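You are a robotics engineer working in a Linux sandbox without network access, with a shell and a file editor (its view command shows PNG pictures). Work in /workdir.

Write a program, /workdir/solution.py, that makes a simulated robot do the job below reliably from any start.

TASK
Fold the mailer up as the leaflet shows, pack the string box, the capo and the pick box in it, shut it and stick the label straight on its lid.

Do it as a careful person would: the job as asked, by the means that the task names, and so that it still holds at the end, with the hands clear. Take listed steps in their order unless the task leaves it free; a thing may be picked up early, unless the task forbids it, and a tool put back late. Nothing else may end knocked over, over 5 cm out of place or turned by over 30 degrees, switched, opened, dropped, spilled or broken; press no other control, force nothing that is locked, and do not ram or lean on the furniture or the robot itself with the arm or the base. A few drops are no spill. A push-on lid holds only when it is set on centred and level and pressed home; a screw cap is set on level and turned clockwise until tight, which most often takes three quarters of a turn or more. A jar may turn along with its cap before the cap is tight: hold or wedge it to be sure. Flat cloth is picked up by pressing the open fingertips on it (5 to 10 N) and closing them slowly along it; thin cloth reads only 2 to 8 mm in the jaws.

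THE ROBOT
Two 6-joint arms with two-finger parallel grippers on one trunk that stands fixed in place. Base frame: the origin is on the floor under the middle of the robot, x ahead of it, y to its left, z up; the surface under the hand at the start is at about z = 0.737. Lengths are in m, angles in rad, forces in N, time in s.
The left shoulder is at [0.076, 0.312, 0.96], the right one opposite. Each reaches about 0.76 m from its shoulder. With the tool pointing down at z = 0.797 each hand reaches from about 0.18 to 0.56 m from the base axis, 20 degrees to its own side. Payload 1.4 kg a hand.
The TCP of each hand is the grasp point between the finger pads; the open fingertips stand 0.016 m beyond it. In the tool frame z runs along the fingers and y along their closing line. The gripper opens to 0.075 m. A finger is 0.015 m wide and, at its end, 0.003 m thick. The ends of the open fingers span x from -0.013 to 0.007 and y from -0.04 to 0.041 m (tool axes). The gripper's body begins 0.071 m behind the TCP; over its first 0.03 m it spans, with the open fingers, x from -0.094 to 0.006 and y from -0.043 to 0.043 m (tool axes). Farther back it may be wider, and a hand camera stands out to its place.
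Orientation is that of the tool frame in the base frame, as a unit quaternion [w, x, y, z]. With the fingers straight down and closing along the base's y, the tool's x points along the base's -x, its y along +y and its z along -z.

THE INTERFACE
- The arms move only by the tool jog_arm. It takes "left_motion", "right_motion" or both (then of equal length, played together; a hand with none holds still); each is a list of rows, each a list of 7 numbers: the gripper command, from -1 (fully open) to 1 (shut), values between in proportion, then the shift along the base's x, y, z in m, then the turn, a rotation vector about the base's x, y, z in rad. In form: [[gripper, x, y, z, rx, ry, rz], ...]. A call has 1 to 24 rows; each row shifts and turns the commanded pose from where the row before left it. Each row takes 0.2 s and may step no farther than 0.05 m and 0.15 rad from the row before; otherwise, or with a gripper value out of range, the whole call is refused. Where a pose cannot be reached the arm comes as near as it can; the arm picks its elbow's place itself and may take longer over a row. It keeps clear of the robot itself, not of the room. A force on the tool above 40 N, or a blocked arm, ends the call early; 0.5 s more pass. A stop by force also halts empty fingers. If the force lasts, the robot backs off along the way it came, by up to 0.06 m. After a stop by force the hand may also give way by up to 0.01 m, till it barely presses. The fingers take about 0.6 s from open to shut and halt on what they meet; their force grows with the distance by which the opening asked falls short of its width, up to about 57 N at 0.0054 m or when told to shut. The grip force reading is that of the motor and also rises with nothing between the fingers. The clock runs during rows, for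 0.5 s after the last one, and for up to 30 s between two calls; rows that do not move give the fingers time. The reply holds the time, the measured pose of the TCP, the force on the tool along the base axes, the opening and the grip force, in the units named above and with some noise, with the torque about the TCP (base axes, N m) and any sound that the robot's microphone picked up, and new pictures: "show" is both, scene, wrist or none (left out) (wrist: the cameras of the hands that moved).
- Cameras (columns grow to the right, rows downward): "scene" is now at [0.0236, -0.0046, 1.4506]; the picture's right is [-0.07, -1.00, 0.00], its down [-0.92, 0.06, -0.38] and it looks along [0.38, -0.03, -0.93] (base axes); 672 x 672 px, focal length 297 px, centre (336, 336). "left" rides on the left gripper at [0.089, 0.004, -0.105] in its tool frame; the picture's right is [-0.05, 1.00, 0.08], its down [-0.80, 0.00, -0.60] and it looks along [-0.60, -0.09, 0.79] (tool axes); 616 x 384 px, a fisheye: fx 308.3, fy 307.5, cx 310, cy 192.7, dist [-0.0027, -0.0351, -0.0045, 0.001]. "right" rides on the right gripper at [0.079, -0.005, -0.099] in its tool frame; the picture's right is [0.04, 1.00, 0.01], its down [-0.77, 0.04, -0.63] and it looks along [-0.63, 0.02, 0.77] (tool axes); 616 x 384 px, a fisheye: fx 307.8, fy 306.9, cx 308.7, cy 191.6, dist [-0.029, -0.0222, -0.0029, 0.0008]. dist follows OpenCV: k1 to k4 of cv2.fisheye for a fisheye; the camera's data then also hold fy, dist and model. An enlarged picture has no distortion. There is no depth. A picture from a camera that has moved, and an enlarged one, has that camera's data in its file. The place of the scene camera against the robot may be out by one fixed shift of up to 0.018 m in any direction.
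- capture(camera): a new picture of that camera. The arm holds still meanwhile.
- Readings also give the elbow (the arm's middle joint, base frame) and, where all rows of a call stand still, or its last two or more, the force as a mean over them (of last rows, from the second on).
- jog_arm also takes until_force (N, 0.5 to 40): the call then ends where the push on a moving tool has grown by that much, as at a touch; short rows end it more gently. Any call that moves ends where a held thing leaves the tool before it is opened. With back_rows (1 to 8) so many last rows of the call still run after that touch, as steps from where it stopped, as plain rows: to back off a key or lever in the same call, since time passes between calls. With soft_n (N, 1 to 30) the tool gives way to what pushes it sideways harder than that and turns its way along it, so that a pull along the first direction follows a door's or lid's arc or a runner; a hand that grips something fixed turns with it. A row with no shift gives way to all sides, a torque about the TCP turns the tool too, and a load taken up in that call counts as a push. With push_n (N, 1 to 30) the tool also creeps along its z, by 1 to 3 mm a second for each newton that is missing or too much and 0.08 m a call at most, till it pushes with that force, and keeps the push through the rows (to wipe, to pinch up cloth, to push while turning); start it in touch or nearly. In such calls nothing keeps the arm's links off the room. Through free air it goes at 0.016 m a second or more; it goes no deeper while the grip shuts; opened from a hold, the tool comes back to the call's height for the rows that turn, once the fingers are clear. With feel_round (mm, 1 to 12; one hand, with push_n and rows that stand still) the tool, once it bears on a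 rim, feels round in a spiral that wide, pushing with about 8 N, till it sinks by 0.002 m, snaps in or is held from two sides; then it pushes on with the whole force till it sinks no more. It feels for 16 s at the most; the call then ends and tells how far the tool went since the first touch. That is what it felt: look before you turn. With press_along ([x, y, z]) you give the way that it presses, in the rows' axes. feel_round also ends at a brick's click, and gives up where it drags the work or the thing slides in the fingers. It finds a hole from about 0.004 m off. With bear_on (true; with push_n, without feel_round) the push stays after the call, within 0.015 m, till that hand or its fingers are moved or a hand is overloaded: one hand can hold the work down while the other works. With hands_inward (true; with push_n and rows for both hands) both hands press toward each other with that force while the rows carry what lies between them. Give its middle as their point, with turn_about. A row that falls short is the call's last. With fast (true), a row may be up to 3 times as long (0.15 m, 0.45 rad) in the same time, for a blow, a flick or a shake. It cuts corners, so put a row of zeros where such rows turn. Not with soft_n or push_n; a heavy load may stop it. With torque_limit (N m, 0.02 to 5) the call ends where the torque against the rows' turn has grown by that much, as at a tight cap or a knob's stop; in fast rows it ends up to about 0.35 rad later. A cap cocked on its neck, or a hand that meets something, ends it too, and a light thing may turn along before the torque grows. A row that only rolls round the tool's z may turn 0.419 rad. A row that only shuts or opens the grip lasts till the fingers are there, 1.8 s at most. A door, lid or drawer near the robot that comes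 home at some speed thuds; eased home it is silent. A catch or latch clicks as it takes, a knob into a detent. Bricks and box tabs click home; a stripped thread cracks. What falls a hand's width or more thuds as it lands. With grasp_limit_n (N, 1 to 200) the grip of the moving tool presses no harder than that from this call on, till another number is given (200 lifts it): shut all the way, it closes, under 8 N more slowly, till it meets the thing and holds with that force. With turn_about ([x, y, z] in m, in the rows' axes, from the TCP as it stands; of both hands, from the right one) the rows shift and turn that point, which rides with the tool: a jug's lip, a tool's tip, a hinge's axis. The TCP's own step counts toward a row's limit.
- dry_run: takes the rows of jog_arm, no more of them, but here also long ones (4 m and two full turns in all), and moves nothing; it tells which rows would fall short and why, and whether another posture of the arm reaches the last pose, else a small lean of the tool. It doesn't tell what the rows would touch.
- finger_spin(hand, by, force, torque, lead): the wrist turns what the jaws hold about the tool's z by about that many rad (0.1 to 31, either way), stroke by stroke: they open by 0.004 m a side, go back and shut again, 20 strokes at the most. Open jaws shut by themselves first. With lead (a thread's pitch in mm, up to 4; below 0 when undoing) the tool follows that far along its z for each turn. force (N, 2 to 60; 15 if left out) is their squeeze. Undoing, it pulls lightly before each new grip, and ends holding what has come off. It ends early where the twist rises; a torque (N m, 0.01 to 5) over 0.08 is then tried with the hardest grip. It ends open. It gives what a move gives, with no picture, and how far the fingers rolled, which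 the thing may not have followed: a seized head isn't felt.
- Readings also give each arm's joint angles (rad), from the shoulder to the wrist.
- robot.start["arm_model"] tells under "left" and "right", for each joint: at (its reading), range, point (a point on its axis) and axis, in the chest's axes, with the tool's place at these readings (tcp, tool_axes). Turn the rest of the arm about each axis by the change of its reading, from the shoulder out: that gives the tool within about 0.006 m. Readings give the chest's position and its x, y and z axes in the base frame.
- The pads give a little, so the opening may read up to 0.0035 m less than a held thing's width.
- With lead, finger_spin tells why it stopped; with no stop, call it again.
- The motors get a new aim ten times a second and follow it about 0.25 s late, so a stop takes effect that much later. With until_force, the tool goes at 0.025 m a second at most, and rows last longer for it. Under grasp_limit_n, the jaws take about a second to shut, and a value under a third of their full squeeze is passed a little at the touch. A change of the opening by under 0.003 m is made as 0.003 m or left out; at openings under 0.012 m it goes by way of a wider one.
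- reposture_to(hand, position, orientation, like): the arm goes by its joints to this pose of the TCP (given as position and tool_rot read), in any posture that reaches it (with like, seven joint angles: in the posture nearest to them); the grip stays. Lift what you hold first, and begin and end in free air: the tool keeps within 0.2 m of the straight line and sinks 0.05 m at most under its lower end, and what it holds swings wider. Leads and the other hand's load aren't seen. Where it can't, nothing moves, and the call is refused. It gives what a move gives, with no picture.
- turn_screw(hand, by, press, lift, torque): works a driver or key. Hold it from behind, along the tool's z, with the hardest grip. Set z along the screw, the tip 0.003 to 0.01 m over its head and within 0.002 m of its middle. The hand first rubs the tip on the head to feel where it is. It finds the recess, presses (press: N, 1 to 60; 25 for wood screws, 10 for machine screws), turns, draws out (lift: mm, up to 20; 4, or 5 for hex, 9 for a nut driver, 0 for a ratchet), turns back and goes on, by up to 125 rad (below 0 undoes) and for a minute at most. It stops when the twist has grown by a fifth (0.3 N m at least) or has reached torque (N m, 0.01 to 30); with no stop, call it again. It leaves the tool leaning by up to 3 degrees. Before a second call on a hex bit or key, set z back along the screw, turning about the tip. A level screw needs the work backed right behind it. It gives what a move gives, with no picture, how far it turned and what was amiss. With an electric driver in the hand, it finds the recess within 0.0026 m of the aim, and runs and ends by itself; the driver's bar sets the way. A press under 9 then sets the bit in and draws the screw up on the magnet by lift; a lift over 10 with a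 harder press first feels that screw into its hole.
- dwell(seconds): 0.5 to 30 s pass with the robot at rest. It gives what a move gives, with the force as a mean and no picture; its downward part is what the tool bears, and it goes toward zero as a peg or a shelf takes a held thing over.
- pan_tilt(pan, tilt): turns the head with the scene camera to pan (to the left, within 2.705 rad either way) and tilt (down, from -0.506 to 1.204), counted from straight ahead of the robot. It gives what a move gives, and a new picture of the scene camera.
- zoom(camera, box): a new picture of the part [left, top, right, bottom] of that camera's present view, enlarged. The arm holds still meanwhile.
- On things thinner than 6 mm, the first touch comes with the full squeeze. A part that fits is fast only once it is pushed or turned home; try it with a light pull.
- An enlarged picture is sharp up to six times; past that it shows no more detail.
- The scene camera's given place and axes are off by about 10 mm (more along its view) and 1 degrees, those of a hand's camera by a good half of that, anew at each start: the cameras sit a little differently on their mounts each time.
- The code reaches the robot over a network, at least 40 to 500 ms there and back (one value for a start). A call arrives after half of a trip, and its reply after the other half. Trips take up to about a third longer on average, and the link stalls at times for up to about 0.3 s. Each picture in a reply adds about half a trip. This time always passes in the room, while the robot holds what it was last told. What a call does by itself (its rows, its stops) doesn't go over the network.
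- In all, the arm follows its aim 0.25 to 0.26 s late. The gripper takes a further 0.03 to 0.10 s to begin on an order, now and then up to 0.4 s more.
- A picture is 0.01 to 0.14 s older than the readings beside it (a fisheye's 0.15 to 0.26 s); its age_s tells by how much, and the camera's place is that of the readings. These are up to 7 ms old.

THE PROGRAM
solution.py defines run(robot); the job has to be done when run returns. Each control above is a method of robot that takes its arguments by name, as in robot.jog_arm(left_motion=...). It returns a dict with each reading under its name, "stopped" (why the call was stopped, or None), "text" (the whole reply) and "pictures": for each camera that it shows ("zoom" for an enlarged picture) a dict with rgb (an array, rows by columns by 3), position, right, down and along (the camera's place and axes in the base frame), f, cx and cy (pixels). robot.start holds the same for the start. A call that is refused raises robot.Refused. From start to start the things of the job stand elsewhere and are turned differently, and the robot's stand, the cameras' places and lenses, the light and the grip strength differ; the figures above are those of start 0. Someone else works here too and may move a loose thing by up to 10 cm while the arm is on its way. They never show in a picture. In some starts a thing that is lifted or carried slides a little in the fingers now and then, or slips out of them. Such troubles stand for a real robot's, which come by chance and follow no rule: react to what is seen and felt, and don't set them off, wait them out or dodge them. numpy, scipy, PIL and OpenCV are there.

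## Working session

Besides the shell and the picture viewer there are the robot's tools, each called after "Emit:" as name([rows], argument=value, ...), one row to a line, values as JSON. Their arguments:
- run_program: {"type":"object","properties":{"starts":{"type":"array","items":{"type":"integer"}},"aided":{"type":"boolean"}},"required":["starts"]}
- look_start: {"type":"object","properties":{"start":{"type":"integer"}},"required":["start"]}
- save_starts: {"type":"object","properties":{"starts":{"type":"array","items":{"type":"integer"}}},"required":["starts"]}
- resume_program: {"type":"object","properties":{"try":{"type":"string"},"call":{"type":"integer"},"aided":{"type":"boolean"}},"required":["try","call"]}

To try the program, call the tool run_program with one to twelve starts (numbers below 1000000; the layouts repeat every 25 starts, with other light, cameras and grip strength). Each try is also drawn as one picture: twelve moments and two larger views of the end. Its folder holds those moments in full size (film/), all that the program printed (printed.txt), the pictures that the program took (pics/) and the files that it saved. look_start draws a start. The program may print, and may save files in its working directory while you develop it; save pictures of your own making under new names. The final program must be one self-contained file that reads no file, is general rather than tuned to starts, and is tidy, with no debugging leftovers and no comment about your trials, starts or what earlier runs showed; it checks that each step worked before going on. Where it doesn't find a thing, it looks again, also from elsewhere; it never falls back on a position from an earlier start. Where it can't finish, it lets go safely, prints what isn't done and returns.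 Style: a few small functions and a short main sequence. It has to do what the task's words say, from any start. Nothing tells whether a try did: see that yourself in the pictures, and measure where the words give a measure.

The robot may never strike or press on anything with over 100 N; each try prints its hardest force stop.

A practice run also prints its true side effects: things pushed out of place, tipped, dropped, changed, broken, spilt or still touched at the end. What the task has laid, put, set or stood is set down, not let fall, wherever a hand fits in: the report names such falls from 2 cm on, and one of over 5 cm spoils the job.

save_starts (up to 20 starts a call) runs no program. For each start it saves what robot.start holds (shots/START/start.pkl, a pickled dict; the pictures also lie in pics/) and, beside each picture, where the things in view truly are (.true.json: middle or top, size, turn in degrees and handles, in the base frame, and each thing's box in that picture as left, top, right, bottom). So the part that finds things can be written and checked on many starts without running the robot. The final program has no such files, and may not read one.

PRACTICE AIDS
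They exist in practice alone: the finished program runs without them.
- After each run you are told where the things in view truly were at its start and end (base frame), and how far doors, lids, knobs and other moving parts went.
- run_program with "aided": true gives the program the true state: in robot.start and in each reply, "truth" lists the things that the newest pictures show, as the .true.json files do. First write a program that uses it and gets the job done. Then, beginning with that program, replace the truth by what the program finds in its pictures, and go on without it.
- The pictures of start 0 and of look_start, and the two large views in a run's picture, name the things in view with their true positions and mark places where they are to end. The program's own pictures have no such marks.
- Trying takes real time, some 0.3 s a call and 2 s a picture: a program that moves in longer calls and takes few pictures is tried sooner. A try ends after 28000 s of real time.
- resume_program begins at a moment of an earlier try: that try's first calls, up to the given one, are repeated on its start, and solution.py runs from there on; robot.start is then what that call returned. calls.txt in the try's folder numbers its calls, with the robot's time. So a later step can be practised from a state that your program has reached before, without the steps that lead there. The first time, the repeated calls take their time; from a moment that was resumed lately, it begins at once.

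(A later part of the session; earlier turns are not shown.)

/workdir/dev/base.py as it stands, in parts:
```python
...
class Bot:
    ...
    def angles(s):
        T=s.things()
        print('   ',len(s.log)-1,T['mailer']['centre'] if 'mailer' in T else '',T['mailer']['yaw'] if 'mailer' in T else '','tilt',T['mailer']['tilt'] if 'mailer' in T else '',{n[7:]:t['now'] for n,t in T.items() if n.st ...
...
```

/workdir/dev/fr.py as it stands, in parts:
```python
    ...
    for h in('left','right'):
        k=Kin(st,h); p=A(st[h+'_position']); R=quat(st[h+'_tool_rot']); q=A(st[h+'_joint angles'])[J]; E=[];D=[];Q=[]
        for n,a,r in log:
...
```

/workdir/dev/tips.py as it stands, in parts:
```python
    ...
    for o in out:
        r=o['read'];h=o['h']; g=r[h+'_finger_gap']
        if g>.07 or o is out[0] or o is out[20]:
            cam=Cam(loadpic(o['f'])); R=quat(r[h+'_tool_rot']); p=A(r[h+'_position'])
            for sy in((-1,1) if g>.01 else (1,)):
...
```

```bash
cd /workdir; mkdir -p src; cat > src/a_geo.py <<'E'
import cv2
import numpy as np
from scipy.ndimage import map_coordinates
from scipy.spatial.transform import Rotation

A = np.array
rad = np.radians
HANDS = ("left", "right")
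UP = A([0.0, 0.0, 1.0])


class Trouble(Exception):
    """A step cannot be done or did not work."""


# ---------------------------------------------------------------- geometry

def unit(v):
    v = A(v, float)
    return v / np.linalg.norm(v, axis=-1, keepdims=True)


def rot(v):
    """Matrix of a rotation vector."""
    return cv2.Rodrigues(A(v, float))[0]


def rotvec(R):
    return Rotation.from_matrix(R).as_rotvec()


def frame(z, x=None, y=None):
    """Tool axes with the fingers along z and x (or else y) as near as may be to the way given."""
    z = unit(z)
    x = np.cross(y, z) if x is None else A(x, float)
    x = unit(x - z * (x @ z))
    return np.stack([x, np.cross(z, x), z], 1)


DOWN = frame([0, 0, -1], x=[-1, 0, 0])

E
cat > src/b_model.py <<'E'
# ---------------------------------------------------------------- the mailer's cut pattern
# Mailer frame: origin under the middle of its floor, u to the right, v toward the lid, in mm.

CARD = 2.8


def mirrored(half):
    return half + [(-u, v) for u, v in half[::-1]]


def cut_pattern():
    """For each panel: its parent, a point of the crease between them, the crease's axis, its outline."""
    panels = {
        "floor": (None, (0, 0), (1, 0), mirrored([(98.4, -61.4), (98.4, 61.4)])),
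        "front": ("floor", (0, -61.4), (-1, 0),
                  mirrored([(0, -106.5), (7, -109.4), (10.5, -116.4), (95, -116.4), (95, -61.4)])),
        "back": ("floor", (0, 61.4), (1, 0), mirrored([(95, 61.4), (95, 116.5)])),
        "lid": ("back", (0, 116.5), (1, 0), mirrored([(87, 116.5), (87, 236)])),
        "tuck": ("lid", (0, 236), (1, 0), mirrored([(82.4, 236), (82.4, 262), (80, 273), (72, 281.3), (61, 284)])),
    }
    ear = [(95, 64), (149.5, 64), (152.2, 67), (152.2, 98.5), (128, 111.7), (95, 114.4)]
    wing = [(87, 118), (99, 122.5), (111.5, 133.5), (123.5, 151), (132.8, 170), (132.8, 212.8), (87, 228.6)]
    for k, s in (("R", 1), ("L", -1)):
        for name, parent, u0, outline in (
                ("fear", "front", 95, [(u, -v) for u, v in ear[::-1]]),
                ("bear", "back", 95, ear),
                ("outer", "floor", 98.4, [(98.4, -62), (153.4, -62), (153.4, 62), (98.4, 62)]),
                ("top", "outer" + k, 153.4, [(153.4, -58.7), (160, -58.5), (160, 58.5), (153.4, 58.7)]),
                ("inner", "top" + k, 160, [(160, -58.5), (213, -55.6), (213, 55.6), (160, 58.5)]),
                ("wing", "lid", 87, wing)):
            panels[name + k] = (parent, (s * u0, 0), (0, -s), [(s * u, v) for u, v in outline][::s])
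    return panels


PANELS = cut_pattern()
CREASES = list(PANELS)[1:]
SLOTS = [[(a * u, b * v) for u, v in ((89.6, 19), (89.6, 45), (94, 45), (94, 19))][::a * b]
         for a in (1, -1) for b in (1, -1)]


def flat(points):
    """Points of the pattern as they lie in the unfolded card's middle plane (m)."""
    return np.c_[A(points, float), np.full(len(points), CARD / 2)] / 1000


def fold(angles, R0=np.eye(3), t0=np.zeros(3)):
    """The rigid motion (R, t) of every panel for these crease angles."""
    out = {"floor": (R0, t0)}
    for name, angle in zip(CREASES, angles):
        parent, (u, v), (a, b), _ = PANELS[name]
        R, t = out[parent]
        r, c = rot([a * angle, b * angle, 0]), A([u, v, CARD / 2]) / 1000
        out[name] = (R @ r, t + R @ (c - r @ c))
    return out


def edge_samples(step=4):
    """Points along the pattern's edges: panel number, place, direction, and whether it is a crease or a slit."""
    outlines = [A(p[3], np.float32) for p in PANELS.values()]
    rows = []
    for k, poly in enumerate(outlines + [A(s, np.float32) for s in SLOTS]):
        for a, b in zip(poly, np.roll(poly, -1, 0)):
            length = np.linalg.norm(b - a)
            if length < 7:
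                continue
            d, n = (b - a) / length, max(1, int((length - 4) / step))
            for s in 2 + (length - 4) * (np.arange(n) + 0.5) / n:
                p, slot = a + d * s, k >= len(outlines)
                near = [not slot and any(cv2.pointPolygonTest(o, (float(p[0] + d[1] * w), float(p[1] - d[0] * w)), False) >= 0
                                         for o in outlines) for w in (0.3, 4)]
                rows.append((0 if slot else k, *p, *d, near[0], near[1] and not near[0]))
    rows = A(rows)
    return rows[:, 0].astype(int), flat(rows[:, 1:3]), np.c_[rows[:, 3:5], 0 * rows[:, 0]], rows[:, 5] > 0, rows[:, 6] > 0


EDGE_PANEL, EDGE_POINT, EDGE_WAY, EDGE_CREASE, EDGE_SLIT = edge_samples()

E
cat > src/c_arm.py <<'E'
# ---------------------------------------------------------------- arms and cameras

JOINTS = [0, 1, 3, 4, 5, 6]
TIP = A([-0.002, 0.0, 0.016])          # between the fingertips, from the TCP in tool axes
SAG = rad([0, 0.05, 0.08, 0.55, 0.5, 0])   # how far the joints give, per N m


class Arm:
    """Kinematics of one arm. Its poses are those of the point between the fingertips."""

    def __init__(self, start, hand):
        m, chest = start["arm_model"][hand], A(start["chest position"])
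        self.at, self.range = A(m["at"])[JOINTS], A(m["range"])[JOINTS]
        self.points, self.axes = A(m["point"])[JOINTS] + chest, unit(A(m["axis"])[JOINTS])
        self.R = Rotation.from_matrix(A(m["tool_axes"]).T).as_matrix()
        self.p = A(m["tcp"]) + chest + self.R @ TIP

    def forward(self, q):
        """Tip, tool axes, and a point and the axis of every joint."""
        R, t, points, axes = np.eye(3), np.zeros(3), [], []
        for c, a, turn in zip(self.points, self.axes, q - self.at):
            points.append(R @ c + t)
            axes.append(R @ a)
            r = rot(a * turn)
            R, t = R @ r, t + R @ (c - r @ c)
        return R @ self.p + t, R @ self.R, A(points), A(axes)

    def inverse(self, p, R, q, margin=0.05):
        """Joint angles near q for a pose, and how far they miss it."""
        for _ in range(30):
            p1, R1, points, axes = self.forward(q)
            miss = np.r_[p - p1, 0.2 * rotvec(R @ R1.T)]
            if np.linalg.norm(miss) < 5e-5:
                break
            J = np.r_[np.cross(axes, p1 - points).T, 0.2 * axes.T]
            step = np.linalg.solve(J.T @ J + 2e-5 * np.eye(6), J.T @ miss)
            q = np.clip(q + step * min(1, 0.4 / np.abs(step).max()), self.range[:, 0] + margin, self.range[:, 1] - margin)
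        return q, np.linalg.norm(miss)

    def sag(self, q):
        """How far the arm's own weight bends each joint."""
        p, R, points, axes = self.forward(q)
        centres = np.r_[(points[1:5] + points[2:6]) / 2, [p + R @ [-0.04, 0, -0.115]]]
        weights = np.outer([1.47, 0.98, 0.46, 0.4, 0.75], -9.81 * UP)
        return SAG * [axes[j] @ np.cross(centres - points[j], weights)[max(j - 1, 0):].sum(0) for j in range(6)]


class Camera:
    """A picture with its lens and its place."""

    def __init__(self, picture):
        self.rgb = picture["rgb"]
        self.p = A(picture["position"], float)
        self.R = Rotation.from_matrix(A([picture[k] for k in ("right", "down", "along")]).T).as_matrix()
        self.f = A([picture["f"], picture.get("fy", picture["f"])])
        self.centre = A([picture["cx"], picture["cy"]]) - 0.5
        self.lens = [*picture["dist"][::-1], 1] if picture.get("dist") is not None else None

    def project(self, X):
        d = (X - self.p) @ self.R
        if self.lens is None:
            return self.centre + self.f * d[..., :2] / np.maximum(d[..., 2:], 1e-3)
        r = np.linalg.norm(d[..., :2], axis=-1, keepdims=True) + 1e-12
        angle = np.minimum(np.arctan2(r, d[..., 2:]), 1.4)
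        return self.centre + self.f * d[..., :2] / r * angle * np.polyval(self.lens, angle ** 2)

    def ray(self, uv):
        xy = (A(uv, float) - self.centre) / self.f
        if self.lens is None:
            return unit(np.concatenate([xy, np.ones_like(xy[..., :1])], -1)) @ self.R.T
        angle = r = np.linalg.norm(xy, axis=-1, keepdims=True) + 1e-12
        for _ in range(8):
            angle = r / np.polyval(self.lens, angle ** 2)
        return np.concatenate([xy / r * np.sin(angle), np.cos(angle)], -1) @ self.R.T

    def on_level(self, uv, z):
        """Where the rays of these pixels meet the height z."""
        d = self.ray(uv)
        return self.p + d * (z - self.p[2]) / d[..., 2:]

    def sees(self, uv, border=4):
        inside = ((uv > border) & (uv < A(self.rgb.shape[1::-1]) - 1 - border)).all(-1)
        return inside if self.lens is None else inside & (np.linalg.norm((uv - self.centre) / self.f, axis=-1) < 0.93)


def sample(image, uv):
    return map_coordinates(image, [uv[..., 1], uv[..., 0]], order=1, mode="nearest")


def brownness(rgb):
    smooth = cv2.GaussianBlur(rgb.astype(np.float32), (0, 0), 0.7) + 8
    return np.log(smooth[..., 0] / smooth[..., 2])


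def lightness(rgb):
    return np.log(cv2.GaussianBlur(rgb.astype(np.float32).mean(2), (0, 0), 0.7) + 8)

E
cat > src/d_world.py <<'E'
# ---------------------------------------------------------------- what the pictures tell

def hand_blocks(gap):
    """Corners of the convex blocks that make up a hand, from the point between the fingertips (m)."""
    def block(*slices):
        return A([(x, y, z) for z, xs, ys in slices for x in xs for y in ys]) / 1000
    g = gap * 500
    return [block((0, (-6, 7), (s * g, s * (g + 2.5))), (-20, (-21, 7), (s * g, s * (g + 6))),
                  (-72, (-80, 7), (s * g, s * (g + 26))), (-87, (-90, 7), (s * g, s * (g + 26)))) for s in (1, -1)] + [
        block((-85, (-93, 9), (-max(45, g + 28), max(45, g + 28))), (-112, (-93, 9), (-45, 45))),
        block((-112, (-75, -9), (-33, 33)), (-215, (-75, -9), (-33, 33))),
        block((-140, (-12, -10), (-7, 7)), (-152, (-12, -10), (-7, 7)), (-120, (85, 87), (-7, 7)), (-135, (95, 97), (-7, 7))),
        block((-108, (70, 112), (-22, 22)), (-152, (70, 112), (-22, 22)))]


class World:
    """A running estimate, with its covariance, of the arms' and cameras' errors and of the mailer's state."""

    OFFSET = {"left": slice(0, 6), "right": slice(6, 12)}           # joint offsets
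    PLAY = {"left": slice(12, 18), "right": slice(18, 24)}          # the joints' play in the newest picture
    MOUNT = {"left": slice(24, 30), "right": slice(30, 36), "scene": slice(36, 42)}
    BOX = slice(42, 48)                                             # x, y, z, two tilts, yaw
    FOLDS = slice(48, 48 + len(CREASES))

    def __init__(self, arms):
        self.arms = arms
        joints, mount = rad([1, 0.8, 0.8, 1.5, 1.5, 2.5]), [0.005] * 3 + [0.008] * 3
        spread = np.r_[joints, joints, np.zeros(12), mount, mount, [0.012] * 3, [0.015] * 3, np.zeros(6 + len(CREASES))]
        self.x, self.P = np.zeros(len(spread)), np.diag(spread ** 2 + 1e-12)

    def reset(self, index, value, spread):
        self.x[index] = value
        self.P[index, :] = self.P[:, index] = 0
        k = np.arange(len(self.x))[index]
        self.P[k, k] = np.square(spread) + 1e-12

    def loosen(self, shift=0.004, turn=2.0):
        """Allow for the mailer having slid on the table."""
        k = self.BOX.start + A([0, 1, 5])
        self.P[k, k] += A([shift, shift, rad(turn)]) ** 2

    def expect(self, spread, **degrees):
        for name, angle in degrees.items():
            self.reset(self.FOLDS.start + CREASES.index(name), rad(angle), rad(spread))

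    def angle(self, name):
        return np.degrees(self.x[self.FOLDS][CREASES.index(name)])

    def box(self, x=None):
        b = (self.x if x is None else x)[self.BOX]
        return rot([0, 0, b[5]]) @ rot([b[3], b[4], 0]), b[:3]

    def panels(self, x=None):
        return fold((self.x if x is None else x)[self.FOLDS], *self.box(x))

    def true_pose(self, hand, q, p, R, x=None, bend=None):
        """Where something that rides on a hand truly is, given where the readings put it."""
        x = self.x if x is None else x
        arm = self.arms[hand]
        p0, R0 = arm.forward(q)[:2]
        p1, R1 = arm.forward(q + x[self.OFFSET[hand]] + x[self.PLAY[hand]] + (arm.sag(q) if bend is None else bend))[:2]
        return p1 + R1 @ R0.T @ (p - p0), R1 @ R0.T @ R

    def aim(self, view, x=None):
        """Put a picture's camera where it truly was."""
        x = self.x if x is None else x
        p, R = view.told
        if view.name in HANDS:
            p, R = self.true_pose(view.name, view.q[view.name], p, R, x, view.bend)
        mount = x[self.MOUNT[view.name]]
        view.p, view.R = p + R @ mount[:3], R @ rot(mount[3:])
        return view

    def update(self, measure, active, weigh):
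        """One step of an iterated Kalman filter; self.prior holds the belief before the measurement."""
        x0, P0 = self.prior
        miss = measure(self.x)
        J = np.zeros((len(miss), len(x0)))
        for k in active:
            J[:, k] = (measure(self.x + 1e-5 * (np.arange(len(x0)) == k)) - miss) / 1e-5
        step = np.zeros(len(x0))
        for _ in range(5):
            Jw = J.T * weigh(miss + J @ step)
            P = np.linalg.solve(np.eye(len(x0)) + P0 @ Jw @ J, P0)
            step = x0 - self.x - P @ Jw @ (miss + J @ (x0 - self.x))
        self.x, self.P = self.x + step, (P + P.T) / 2
        return miss + J @ step

    def free(self, *slices):
        """The numbers in these parts of the state that are not known exactly."""
        k = np.concatenate([np.arange(len(self.x))[s] for s in slices])
        return k[np.diag(self.prior[1])[k] > 1e-10]

    def edges(self, x=None):
        """Points, directions and outward normals of the edge samples, and their panels' normals."""
        moves = list(self.panels(x).values())
        R, t = A([m[0] for m in moves])[EDGE_PANEL], A([m[1] for m in moves])[EDGE_PANEL]
        way = np.einsum("nij,nj->ni", R, EDGE_WAY)
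        return np.einsum("nij,nj->ni", R, EDGE_POINT) + t, way, np.cross(way, R[:, :, 2]), R[:, :, 2]

    def card_along(self, origin, X):
        """For the rays from origin through X: how far along (X is at 1) they first meet a panel, and which."""
        best, which = np.full(len(X), np.inf), np.full(len(X), -1)
        for k, (name, (R, t)) in enumerate(self.panels().items()):
            o, d = (origin - t) @ R, (X - origin) @ R
            s = (CARD / 2000 - o[2]) / np.where(np.abs(d[:, 2]) < 1e-9, 1e-9, d[:, 2])
            hit, poly = (o[:2] + s[:, None] * d[:, :2]) * 1000, A(PANELS[name][3], float)
            a, b = poly[None], np.roll(poly, -1, 0)[None]
            u, v = hit[:, :1], hit[:, 1:]
            crossed = ((a[..., 1] > v) != (b[..., 1] > v)) & (
                u < a[..., 0] + (v - a[..., 1]) * (b[..., 0] - a[..., 0]) / (b[..., 1] - a[..., 1] + 1e-9))
            nearer = (crossed.sum(1) % 2 == 1) & (s > 0) & (s < best)
            best[nearer], which[nearer] = s[nearer], k
        return best, which

    def hand_mask(self, view):
        """The pixels of a picture that the hands and wrists may cover."""
        mask = np.zeros(view.rgb.shape[:2], np.uint8)
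        for hand in HANDS:
            p, R, points, _ = self.arms[hand].forward(view.q[hand] + self.x[self.OFFSET[hand]])
            blocks = [p + b @ R.T for b in hand_blocks(view.gap[hand])[:3 if hand == view.name else None]]
            if hand != view.name:
                cube = A([(x, y, z) for x in (-1, 1) for y in (-1, 1) for z in (-1, 1)]) * 0.036
                blocks += [np.r_[points[j] + cube, points[j + 1] + cube] for j in (2, 3, 4)]
            for b in blocks:
                if (((b - view.p) @ view.R[:, 2]) > 0.005).all():
                    uv = np.clip(view.project(b), -5000, 5000)
                    cv2.fillConvexPoly(mask, cv2.convexHull(uv.astype(np.int32)), 1)
        return cv2.dilate(mask, np.ones((7, 7), np.uint8))

    def outline_in(self, view):
        """The mailer's edges in a picture: pixel, outward normal, height on the cut face, visibility, backdrop."""
        X, way, out, normal = self.edges()
        uv = self.aim(view).project(X)
        along = unit(view.project(X + way * 1e-3) - uv + 1e-9)
        n = np.c_[along[:, 1], -along[:, 0]]
        n *= np.sign(((view.project(X + out * 1e-3) - uv) * n).sum(1) + 1e-9)[:, None]
        sight = unit(view.p - X)
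        facing = (normal * sight).sum(1)
        lift = np.where((out * sight).sum(1) > 0, 0, np.sign(facing) * CARD / 2000)
        reach = np.linalg.norm(view.p - X, axis=1)
        hidden = (1 - self.card_along(view.p, X - out * 1e-3)[0]) * reach > 0.004
        behind = self.card_along(view.p, view.p + view.ray(uv + n * 0.003 * view.f[0] / reach[:, None]))[1]
        visible = view.sees(uv) & ~hidden & (np.abs(facing) > 0.12) & (sample(self.hand_mask(view), uv) == 0)
        return view.project(X + normal * lift[:, None]), n, lift, visible, behind

    def see(self, view, reaches=(10, 6, 4, 2.5, 2)):
        """Fit the mailer's outline to a picture; gives the share of its visible edge that was found."""
        own = [self.MOUNT[view.name]]
        if view.name in HANDS:
            self.reset(self.PLAY[view.name], 0, rad([0.15, 0.08, 0.08, 0.2, 0.15, 0.3]))
            own += [self.OFFSET[view.name], self.PLAY[view.name]]
        self.prior = self.x.copy(), self.P.copy()
        active, brown = self.free(*own, self.BOX, self.FOLDS), brownness(view.rgb)
        if view.shift is not None:
            self.x[own[0]][3:] += view.shift
        for reach in reaches:
            uv, n, lift, visible, behind = self.outline_in(view)
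            visible &= ~EDGE_CREASE & (behind < 0)
            s = np.arange(-reach, reach + 0.1, 0.25)
            inner, outer = (sample(brown, uv[:, None] + n[:, None] * (s + side)[:, None]) for side in (-1, 1))
            best = (inner - outer).argmax(1)
            found = visible & ((inner - outer).max(1) > 0.1) & (best > 0) & (best < len(s) - 1)
            target = uv + n * (s[best] - 0.2)[:, None]

            def measure(x):
                X, _, _, normal = self.edges(x)
                return ((self.aim(view, x).project(X + normal * lift[:, None]) - target) * n).sum(1)[found]
            miss = self.update(measure, active, lambda r: 0.5 / (1 + (r / (reach / 3)) ** 2) ** 2)
        found[found] = np.abs(miss) < 1.3
        view.marks = uv, visible, found
        self.aim(view)
        return found.sum() / max(visible.sum(), 40)

    def search_turn(self, view):
        """The turn of a camera that best lays the mailer's outline on the picture."""
        uv, n, _, visible, behind = self.outline_in(view)
        use = visible & ~EDGE_CREASE & (behind < 0)
        brown, d = cv2.GaussianBlur(brownness(view.rgb), (0, 0), 2), view.ray(uv[use])
        shifts = np.stack(np.meshgrid(*[np.arange(-42, 43, 3)] * 2), -1).reshape(-1, 1, 2)
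        options = []
        for roll in rad(np.arange(-6, 7, 2)):
            at = view.project(view.p + d @ rot(view.R[:, 2] * roll)) + shifts
            score = np.clip(sample(brown, at - n[use] * 4) - sample(brown, at + n[use] * 4), -0.1, 0.35).mean(1)
            du, dv = shifts[score.argmax(), 0] / view.f
            options.append((score.max(), dv, -du, -roll))
        return A(max(options)[1:])

    def see_fingertips(self, views):
        """Tie a hand's camera to its open fingertips, as they show in several of its pictures."""
        view = views[-1]
        p, R = view.tool
        tips = A([p + R @ [0.0065, s * (view.gap[view.name] / 2 + 0.001), 0] for s in (-1, 1)])

        def predict(x):
            mount = x[self.MOUNT[view.name]]
            view.p, view.R = view.told[0] + view.told[1] @ mount[:3], view.told[1] @ rot(mount[3:])
            return view.project(tips)
        found = A([find_fingertip([v.rgb for v in views], uv) for uv in predict(self.x)])
        self.prior = self.x.copy(), self.P.copy()
        miss = self.update(lambda x: (predict(x) - found).ravel(), self.free(self.MOUNT[view.name]), lambda r: 2.0)
        return found, miss


def find_fingertip(pictures, uv):
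    """The top of the dark finger near uv: the only thing there that is never light or brown."""
    u, v = np.round(uv).astype(int) - (30, 30)
    crops = A([rgb[v:v + 75, u:u + 60] for rgb in pictures], np.float32)
    red = np.percentile(crops[..., 0] * 1.5 - crops[..., 2], 70, axis=0)
    red = cv2.resize(cv2.GaussianBlur(red.astype(np.float32), (0, 0), 0.6), None, fx=4, fy=4, interpolation=cv2.INTER_CUBIC)
    dark = red < (np.percentile(red[-40:], 10) + np.median(red[:40])) / 2
    count, labels, stats, _ = cv2.connectedComponentsWithStats(dark.astype(np.uint8))
    if count < 2:
        raise Trouble("the fingertips do not show")
    rows, cols = np.nonzero(labels == 1 + stats[1:, cv2.CC_STAT_AREA].argmax())
    return A([u + (cols[rows < rows.min() + 5].mean() + 0.5) / 4 - 0.5, v + rows.min() / 4 - 0.5])


class View(Camera):
    """A picture together with the robot's readings at that moment."""

    def __init__(self, picture, name, readings, arms):
        super().__init__(picture)
        self.name, self.told, self.shift = name, (self.p, self.R), None
        self.q = {h: A(readings[h + "_joint angles"])[JOINTS] for h in HANDS}
        self.gap = {h: readings[h + "_finger_gap"] for h in HANDS}
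        if name in HANDS:
            self.tool, self.bend = read_pose(readings, name), arms[name].sag(self.q[name])


def read_pose(readings, hand):
    R = Rotation.from_quat(np.roll(readings[hand + "_tool_rot"], -1)).as_matrix()
    return A(readings[hand + "_position"]) + R @ TIP, R

E
cat > dev/lib.py <<'E'
import glob,json,pickle,sys,os,time
for f in sorted(glob.glob('/workdir/src/[a-d]_*.py')): exec(open(f).read())
from PIL import Image
np.set_printoptions(suppress=True,precision=2,linewidth=170)
def loadpic(f):
    p=json.load(open(f[:-4]+'.json')); p['rgb']=A(Image.open(f).convert('RGB')); return p
def draw(view):
    im=view.rgb.copy(); uv,vis,good=view.marks
    for q,g in zip(uv[vis],good[vis]): cv2.circle(im,(int(round(q[0])),int(round(q[1]))),1,(0,255,0) if g else (255,0,0),-1)
    return im
E
cat > dev/cal4.py <<'E'
exec(open('/workdir/dev/lib.py').read())
for d in sys.argv[1:]:
    log=pickle.load(open(d+'/log.pkl','rb')); st=log[0][2]; m=[t for t in st['truth'] if t['name']=='mailer'][0]
    arms={h:Arm(st,h) for h in HANDS}; w=World(arms)
    w.reset(w.BOX,[*m['centre'][:2],m['centre'][2]-.0014,0,0,rad(m['yaw'])],[.01,.01,.01,0,0,.03])
    v=View(loadpic(d+'/pics/003_zoom.png'),'scene',log[2][2],arms); v.shift=w.search_turn(v); print(w.see(v),w.x[w.MOUNT['scene']]*1000)
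    reads=[r for n,k,r in log if k.get('show')=='wrist']
    fs=[f for f in sorted(glob.glob(d+'/pics/*.png')) if ('left' in f or 'right' in f) and '000_' not in f]; t=time.time()
    for h in HANDS:
        L=[(f,r) for f,r in zip(fs,reads) if h in f]; vs=[View(loadpic(f),h,r,arms) for f,r in L]; E=[]
        for i,v in enumerate(vs):
            if i<1: v.shift=w.search_turn(v)
            w.x[w.PLAY[h]]=0; p0=w.true_pose(h,v.q[h],*v.tool)[0]; R0,c0=w.box(); p0=(p0-c0)@R0
            s=w.see(v,(16,10,6,4,2.5,2) if i<3 else (6,4,2.5,2)); R0,c0=w.box(); E.append(np.r_[s,((w.true_pose(h,v.q[h],*v.tool)[0]-c0)@R0-p0)*1000])
        E=A(E); print(h,E[:,0].min(),np.linalg.norm(E[:,1:],axis=1),E[6:,1:].std(0))
        print(' dq',np.degrees(w.x[w.OFFSET[h]]),'mount',w.x[w.MOUNT[h]]*1000,np.sqrt(np.diag(w.P))[w.MOUNT[h]]*1000)
        v=vs[14]; mt=w.x[w.MOUNT[h]]; v.p,v.R=v.told[0]+v.told[1]@mt[:3],v.told[1]@rot(mt[3:]); p,R=v.tool
        for s in(-1,1):
            uv=find_fingertip([v.rgb],v.project(p+R@[.0065,s*.0385,0])); dd=v.ray(uv)@R; o=(v.p-p)@R; print('  tip at z=0:',(o-dd*o[2]/dd[2])*1000,v.gap[h])
        print(w.see_fingertips([v]),w.x[w.MOUNT[h]]*1000)
    print(time.time()-t,w.x[w.BOX]*1000,np.degrees(w.x[w.BOX][5]),m['centre']); pickle.dump((w.x,w.P),open(d+'/cal.pkl','wb'))
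E
python3 dev/cal4.py runs/010_start7 runs/010_start12
```

```text
0.8328267477203647 [-3.9   3.21 10.68 -2.04  0.45 -1.43]
left 0.7208333333333333 [12.97  6.31  1.25  5.92  1.06  0.77  0.96  0.8   0.82  0.64  0.49  0.74  0.32  0.47  0.78  0.58  1.41  0.94] [0.54 0.44 0.33]
 dq [-0.18 -1.1  -0.19  0.91  0.68 -1.86] mount [-2.49  3.52  9.36  6.89  0.44  3.05] [0.97 0.52 0.62 1.17 4.75 6.2 ]
  tip at z=0: [  6.14 -39.23   0.  ] 0.0746
  tip at z=0: [20.25 48.11  0.  ] 0.0746
(array([[258.4 , 179.25],
       [452.67, 119.5 ]]), array([  4.11,  -6.74, -15.23,  17.6 ])) [  1.2    5.53  12.76  -3.06 -38.84  38.87]
right 0.708 [7.4  1.25 0.64 2.15 1.57 1.71 1.38 1.05 1.45 1.5  1.26 1.01 0.75 0.99 1.3  0.86 1.3  0.79] [0.81 0.74 0.28]
 dq [-0.26 -0.84 -0.01  0.69 -0.64  2.62] mount [ 1.88  3.28 -3.97 -0.88 -3.25 -0.57] [1.05 0.48 0.52 1.31 4.38 6.43]
  tip at z=0: [  5.34 -39.57   0.  ] 0.075
  tip at z=0: [ 4.47 40.42  0.  ] 0.075
(array([[198.96, 198.  ],
       [354.78, 203.5 ]]), array([ 1.65, -0.09, -1.85, -0.76])) [ 0.99  2.2  -2.81 -0.1  -0.08 -5.93]
4.282099008560181 [  340.26    13.06   737.82     0.       0.   -1535.4 ] -87.97180719520264 [0.344, 0.01, 0.736]
0.9148936170212766 [ -8.41  -1.11   0.12   2.09  15.11 -14.64]
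left 0.0 [20.73  4.86  3.13  0.27  0.11  0.84  0.07  1.49  0.04  1.61  0.04  0.22  0.27  0.16  0.56  0.12  0.08  0.94] [0.38 0.39 0.42]
 dq [-0.49  0.18  0.58  1.29 -1.13  0.61] mount [-4.09  2.89 -1.52 -3.15 -6.32 -3.5 ] [2.3  1.73 1.88 4.96 5.92 7.  ]
  tip at z=0: [ -4.64 -41.63   0.  ] 0.0745
  tip at z=0: [-3.89 37.93  0.  ] 0.0745
(array([[249.91, 188.25],
       [411.15, 170.75]]), array([-0.43, -0.88,  0.9 , -0.62])) [ -2.42  -8.28  -1.93 -21.24 -13.57   1.65]
right 0.9070796460176991 [11.82  4.52  0.44  4.53  2.3   1.24  2.37  1.95  1.91  1.56  1.38  0.4   1.15  1.71  0.72  2.59  1.13  1.3 ] [1.2  0.73 0.74]
 dq [-1.37 -0.55  0.29 -0.01 -0.    1.46] mount [ 0.15 -2.85 -0.29 -4.25 -4.41 -3.14] [0.99 0.64 0.58 1.21 5.11 5.93]
  tip at z=0: [  8.39 -38.97   0.  ] 0.0749
  tip at z=0: [22.41 44.32  0.  ] 0.0749
(array([[222.84, 153.  ],
       [396.  , 144.25]]), array([  4.24,  -5.32, -14.08,  10.94])) [  3.42   3.03   1.77  -3.8  -45.96  34.47]
4.09635066986084 [  396.79    32.27   734.41     0.       0.   -1231.23] -70.54421201378386 [0.392, 0.035, 0.734]
```

```bash
cd /workdir; python3 - <<'E'
s=open('src/d_world.py').read()
s=s.replace('''        found[found] = np.abs(miss) < 1.3
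        view.marks = uv, visible, found
        self.aim(view)
        return found.sum() / max(visible.sum(), 40)
''','''        found[found] = np.abs(miss) < 1.3
        view.marks = uv, visible, found
        share = found.sum() / max(visible.sum(), 40)
        if share < least:
            self.x, self.P = self.prior
        self.aim(view)
        return share
''').replace("def see(self, view, reaches=(10, 6, 4, 2.5, 2)):","def see(self, view, reaches=(10, 6, 4, 2.5, 2), least=0.55):")
a=s.index("    def see_fingertips"); b=s.index("class View")
s=s[:a]+'''    def see_fingertips(self, views):
        """Tie a hand's camera to its open fingertips, from those pictures that show them against the card."""
        view = views[-1]
        p, R = view.tool
        tips = A([p + R @ [0.0065, s * (view.gap[view.name] / 2 + 0.002), 0] for s in (-1, 1)])

        def predict(x):
            mount = x[self.MOUNT[view.name]]
            view.p, view.R = view.told[0] + view.told[1] @ mount[:3], view.told[1] @ rot(mount[3:])
            return view.project(tips)
        found = []
        for uv in predict(self.x):
            window = uv + A([(du, dv) for du in (-22, 0, 22) for dv in (-22, 0, 22)])
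            clear = [v for v in views if (self.card_along(self.aim(v).p, v.p + v.ray(window))[1] >= 0).all()]
            found.append(np.median([find_fingertip(v.rgb, uv) for v in clear], axis=0) if clear else [np.nan] * 2)
        found = A(found)
        use = ~np.isnan(found)
        self.prior = self.x.copy(), self.P.copy()
        self.update(lambda x: (predict(x) - found)[use], self.free(self.MOUNT[view.name]), lambda r: 2 / (1 + (r / 8) ** 2))
        return use.all()


def find_fingertip(rgb, uv):
    """The top of the dark finger near uv, seen against card."""
    u, v = np.round(uv).astype(int) - 22
    crop = rgb[v:v + 52, u:u + 44].astype(np.float32)
    red = cv2.resize(cv2.GaussianBlur(crop[..., 0] * 1.5 - crop[..., 2], (0, 0), 0.6), None, fx=4, fy=4, interpolation=cv2.INTER_CUBIC)
    dark = red < (np.percentile(red[-40:], 10) + np.median(red[:40])) / 2
    _, labels, stats, _ = cv2.connectedComponentsWithStats(dark.astype(np.uint8))
    rows, cols = np.nonzero(labels == 1 + stats[1:, cv2.CC_STAT_AREA].argmax())
    return A([u + (cols[rows < rows.min() + 5].mean() + 0.5) / 4 - 0.5, v + rows.min() / 4 - 0.5])


'''+s[b:]
open('src/d_world.py','w').write(s)
s=open('dev/cal4.py').read()
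s=s.replace("if i<1: v.shift=w.search_turn(v)","if not any(e[0]>.55 for e in E): v.shift=w.search_turn(v)").replace("if i<3 else","if sum(e[0]>.55 for e in E)<4 else")
open('dev/cal4.py','w').write(s)
E
python3 dev/cal4.py runs/010_start7 runs/010_start12
```

```text
0.8328267477203647 [-3.9   3.21 10.68 -2.04  0.45 -1.43]
left 0.7166666666666667 [12.97  6.31  1.25  5.97  1.08  0.72  0.93  0.8   0.8   0.63  0.49  0.75  0.32  0.46  0.78  0.56  1.38  0.95] [0.54 0.43 0.32]
 dq [-0.18 -1.1  -0.18  0.91  0.68 -1.87] mount [-2.49  3.51  9.37  6.9   0.44  3.03] [0.97 0.52 0.62 1.17 4.75 6.2 ]Traceback (most recent call last):
  File "/workdir/dev/cal4.py", line 19, in <module>
    uv=find_fingertip([v.rgb],v.project(p+R@[.0065,s*.0385,0])); dd=v.ray(uv)@R; o=(v.p-p)@R; print('  tip at z=0:',(o-dd*o[2]/dd[2])*1000,v.gap[h])
  File "<string>", line 217, in find_fingertip
TypeError: list indices must be integers or slices, not tuple
```

```bash
cd /workdir && ls && wc -l src/*.py dev/*.py && cat src/a_geo.py src/b_model.py src/c_arm.py
```

```text
dev
m.py
mont.py
pics
runs
shots
solution.py
src
start0
   41 src/a_geo.py
   77 src/b_model.py
   97 src/c_arm.py
  240 src/d_world.py
   95 dev/base.py
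   51 dev/cal1.py
   45 dev/cal2.py
   29 dev/cal3.py
   21 dev/cal4.py
   24 dev/e1.py
   18 dev/e2.py
   23 dev/e3.py
   19 dev/fr.py
   10 dev/lib.py
   36 dev/mock.py
   15 dev/rect.py
   12 dev/tips.py
   60 dev/vis.py
  913 total
import cv2
import numpy as np
from scipy.ndimage import map_coordinates
from scipy.spatial.transform import Rotation

A = np.array
rad = np.radians
HANDS = ("left", "right")
UP = A([0.0, 0.0, 1.0])


class Trouble(Exception):
    """A step cannot be done or did not work."""


# ---------------------------------------------------------------- geometry

def unit(v):
    v = A(v, float)
    return v / np.linalg.norm(v, axis=-1, keepdims=True)


def rot(v):
    """Matrix of a rotation vector."""
    return cv2.Rodrigues(A(v, float))[0]


def rotvec(R):
    return Rotation.from_matrix(R).as_rotvec()


def frame(z, x=None, y=None):
    """Tool axes with the fingers along z and x (or else y) as near as may be to the way given."""
    z = unit(z)
    x = np.cross(y, z) if x is None else A(x, float)
    x = unit(x - z * (x @ z))
    return np.stack([x, np.cross(z, x), z], 1)


DOWN = frame([0, 0, -1], x=[-1, 0, 0])

# ---------------------------------------------------------------- the mailer's cut pattern
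# Mailer frame: origin under the middle of its floor, u to the right, v toward the lid, in mm.

CARD = 2.8


def mirrored(half):
    return half + [(-u, v) for u, v in half[::-1]]


def cut_pattern():
    """For each panel: its parent, a point of the crease between them, the crease's axis, its outline."""
    panels = {
        "floor": (None, (0, 0), (1, 0), mirrored([(98.4, -61.4), (98.4, 61.4)])),
        "front": ("floor", (0, -61.4), (-1, 0),
                  mirrored([(0, -106.5), (7, -109.4), (10.5, -116.4), (95, -116.4), (95, -61.4)])),
        "back": ("floor", (0, 61.4), (1, 0), mirrored([(95, 61.4), (95, 116.5)])),
        "lid": ("back", (0, 116.5), (1, 0), mirrored([(87, 116.5), (87, 236)])),
        "tuck": ("lid", (0, 236), (1, 0), mirrored([(82.4, 236), (82.4, 262), (80, 273), (72, 281.3), (61, 284)])),
    }
    ear = [(95, 64), (149.5, 64), (152.2, 67), (152.2, 98.5), (128, 111.7), (95, 114.4)]
    wing = [(87, 118), (99, 122.5), (111.5, 133.5), (123.5, 151), (132.8, 170), (132.8, 212.8), (87, 228.6)]
    for k, s in (("R", 1), ("L", -1)):
        for name, parent, u0, outline in (
                ("fear", "front", 95, [(u, -v) for u, v in ear[::-1]]),
                ("bear", "back", 95, ear),
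                ("outer", "floor", 98.4, [(98.4, -62), (153.4, -62), (153.4, 62), (98.4, 62)]),
                ("top", "outer" + k, 153.4, [(153.4, -58.7), (160, -58.5), (160, 58.5), (153.4, 58.7)]),
                ("inner", "top" + k, 160, [(160, -58.5), (213, -55.6), (213, 55.6), (160, 58.5)]),
                ("wing", "lid", 87, wing)):
            panels[name + k] = (parent, (s * u0, 0), (0, -s), [(s * u, v) for u, v in outline][::s])
    return panels


PANELS = cut_pattern()
CREASES = list(PANELS)[1:]
SLOTS = [[(a * u, b * v) for u, v in ((89.6, 19), (89.6, 45), (94, 45), (94, 19))][::a * b]
         for a in (1, -1) for b in (1, -1)]


def flat(points):
    """Points of the pattern as they lie in the unfolded card's middle plane (m)."""
    return np.c_[A(points, float), np.full(len(points), CARD / 2)] / 1000


def fold(angles, R0=np.eye(3), t0=np.zeros(3)):
    """The rigid motion (R, t) of every panel for these crease angles."""
    out = {"floor": (R0, t0)}
    for name, angle in zip(CREASES, angles):
        parent, (u, v), (a, b), _ = PANELS[name]
        R, t = out[parent]
        r, c = rot([a * angle, b * angle, 0]), A([u, v, CARD / 2]) / 1000
        out[name] = (R @ r, t + R @ (c - r @ c))
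    return out


def edge_samples(step=4):
    """Points along the pattern's edges: panel number, place, direction, and whether it is a crease or a slit."""
    outlines = [A(p[3], np.float32) for p in PANELS.values()]
    rows = []
    for k, poly in enumerate(outlines + [A(s, np.float32) for s in SLOTS]):
        for a, b in zip(poly, np.roll(poly, -1, 0)):
            length = np.linalg.norm(b - a)
            if length < 7:
                continue
            d, n = (b - a) / length, max(1, int((length - 4) / step))
            for s in 2 + (length - 4) * (np.arange(n) + 0.5) / n:
                p, slot = a + d * s, k >= len(outlines)
                near = [not slot and any(cv2.pointPolygonTest(o, (float(p[0] + d[1] * w), float(p[1] - d[0] * w)), False) >= 0
                                         for o in outlines) for w in (0.3, 4)]
                rows.append((0 if slot else k, *p, *d, near[0], near[1] and not near[0]))
    rows = A(rows)
    return rows[:, 0].astype(int), flat(rows[:, 1:3]), np.c_[rows[:, 3:5], 0 * rows[:, 0]], rows[:, 5] > 0, rows[:, 6] > 0


EDGE_PANEL, EDGE_POINT, EDGE_WAY, EDGE_CREASE, EDGE_SLIT = edge_samples()

# ---------------------------------------------------------------- arms and cameras

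JOINTS = [0, 1, 3, 4, 5, 6]
TIP = A([-0.002, 0.0, 0.016])          # between the fingertips, from the TCP in tool axes
SAG = rad([0, 0.05, 0.08, 0.55, 0.5, 0])   # how far the joints give, per N m


class Arm:
    """Kinematics of one arm. Its poses are those of the point between the fingertips."""

    def __init__(self, start, hand):
        m, chest = start["arm_model"][hand], A(start["chest position"])
        self.at, self.range = A(m["at"])[JOINTS], A(m["range"])[JOINTS]
        self.points, self.axes = A(m["point"])[JOINTS] + chest, unit(A(m["axis"])[JOINTS])
        self.R = Rotation.from_matrix(A(m["tool_axes"]).T).as_matrix()
        self.p = A(m["tcp"]) + chest + self.R @ TIP

    def forward(self, q):
        """Tip, tool axes, and a point and the axis of every joint."""
        R, t, points, axes = np.eye(3), np.zeros(3), [], []
        for c, a, turn in zip(self.points, self.axes, q - self.at):
            points.append(R @ c + t)
            axes.append(R @ a)
            r = rot(a * turn)
            R, t = R @ r, t + R @ (c - r @ c)
        return R @ self.p + t, R @ self.R, A(points), A(axes)

    def inverse(self, p, R, q, margin=0.05):
        """Joint angles near q for a pose, and how far they miss it."""
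        for _ in range(30):
            p1, R1, points, axes = self.forward(q)
            miss = np.r_[p - p1, 0.2 * rotvec(R @ R1.T)]
            if np.linalg.norm(miss) < 5e-5:
                break
            J = np.r_[np.cross(axes, p1 - points).T, 0.2 * axes.T]
            step = np.linalg.solve(J.T @ J + 2e-5 * np.eye(6), J.T @ miss)
            q = np.clip(q + step * min(1, 0.4 / np.abs(step).max()), self.range[:, 0] + margin, self.range[:, 1] - margin)
        return q, np.linalg.norm(miss)

    def sag(self, q):
        """How far the arm's own weight bends each joint."""
        p, R, points, axes = self.forward(q)
        centres = np.r_[(points[1:5] + points[2:6]) / 2, [p + R @ [-0.04, 0, -0.115]]]
        weights = np.outer([1.47, 0.98, 0.46, 0.4, 0.75], -9.81 * UP)
        return SAG * [axes[j] @ np.cross(centres - points[j], weights)[max(j - 1, 0):].sum(0) for j in range(6)]


class Camera:
    """A picture with its lens and its place."""

    def __init__(self, picture):
        self.rgb = picture["rgb"]
        self.p = A(picture["position"], float)
        self.R = Rotation.from_matrix(A([picture[k] for k in ("right", "down", "along")]).T).as_matrix()
        self.f = A([picture["f"], picture.get("fy", picture["f"])])
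        self.centre = A([picture["cx"], picture["cy"]]) - 0.5
        self.lens = [*picture["dist"][::-1], 1] if picture.get("dist") is not None else None

    def project(self, X):
        d = (X - self.p) @ self.R
        if self.lens is None:
            return self.centre + self.f * d[..., :2] / np.maximum(d[..., 2:], 1e-3)
        r = np.linalg.norm(d[..., :2], axis=-1, keepdims=True) + 1e-12
        angle = np.minimum(np.arctan2(r, d[..., 2:]), 1.4)
        return self.centre + self.f * d[..., :2] / r * angle * np.polyval(self.lens, angle ** 2)

    def ray(self, uv):
        xy = (A(uv, float) - self.centre) / self.f
        if self.lens is None:
            return unit(np.concatenate([xy, np.ones_like(xy[..., :1])], -1)) @ self.R.T
        angle = r = np.linalg.norm(xy, axis=-1, keepdims=True) + 1e-12
        for _ in range(8):
            angle = r / np.polyval(self.lens, angle ** 2)
        return np.concatenate([xy / r * np.sin(angle), np.cos(angle)], -1) @ self.R.T

    def on_level(self, uv, z):
        """Where the rays of these pixels meet the height z."""
        d = self.ray(uv)
        return self.p + d * (z - self.p[2]) / d[..., 2:]

    def sees(self, uv, border=4):
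        inside = ((uv > border) & (uv < A(self.rgb.shape[1::-1]) - 1 - border)).all(-1)
        return inside if self.lens is None else inside & (np.linalg.norm((uv - self.centre) / self.f, axis=-1) < 0.93)


def sample(image, uv):
    return map_coordinates(image, [uv[..., 1], uv[..., 0]], order=1, mode="nearest")


def brownness(rgb):
    smooth = cv2.GaussianBlur(rgb.astype(np.float32), (0, 0), 0.7) + 8
    return np.log(smooth[..., 0] / smooth[..., 2])


def lightness(rgb):
    return np.log(cv2.GaussianBlur(rgb.astype(np.float32).mean(2), (0, 0), 0.7) + 8)
```

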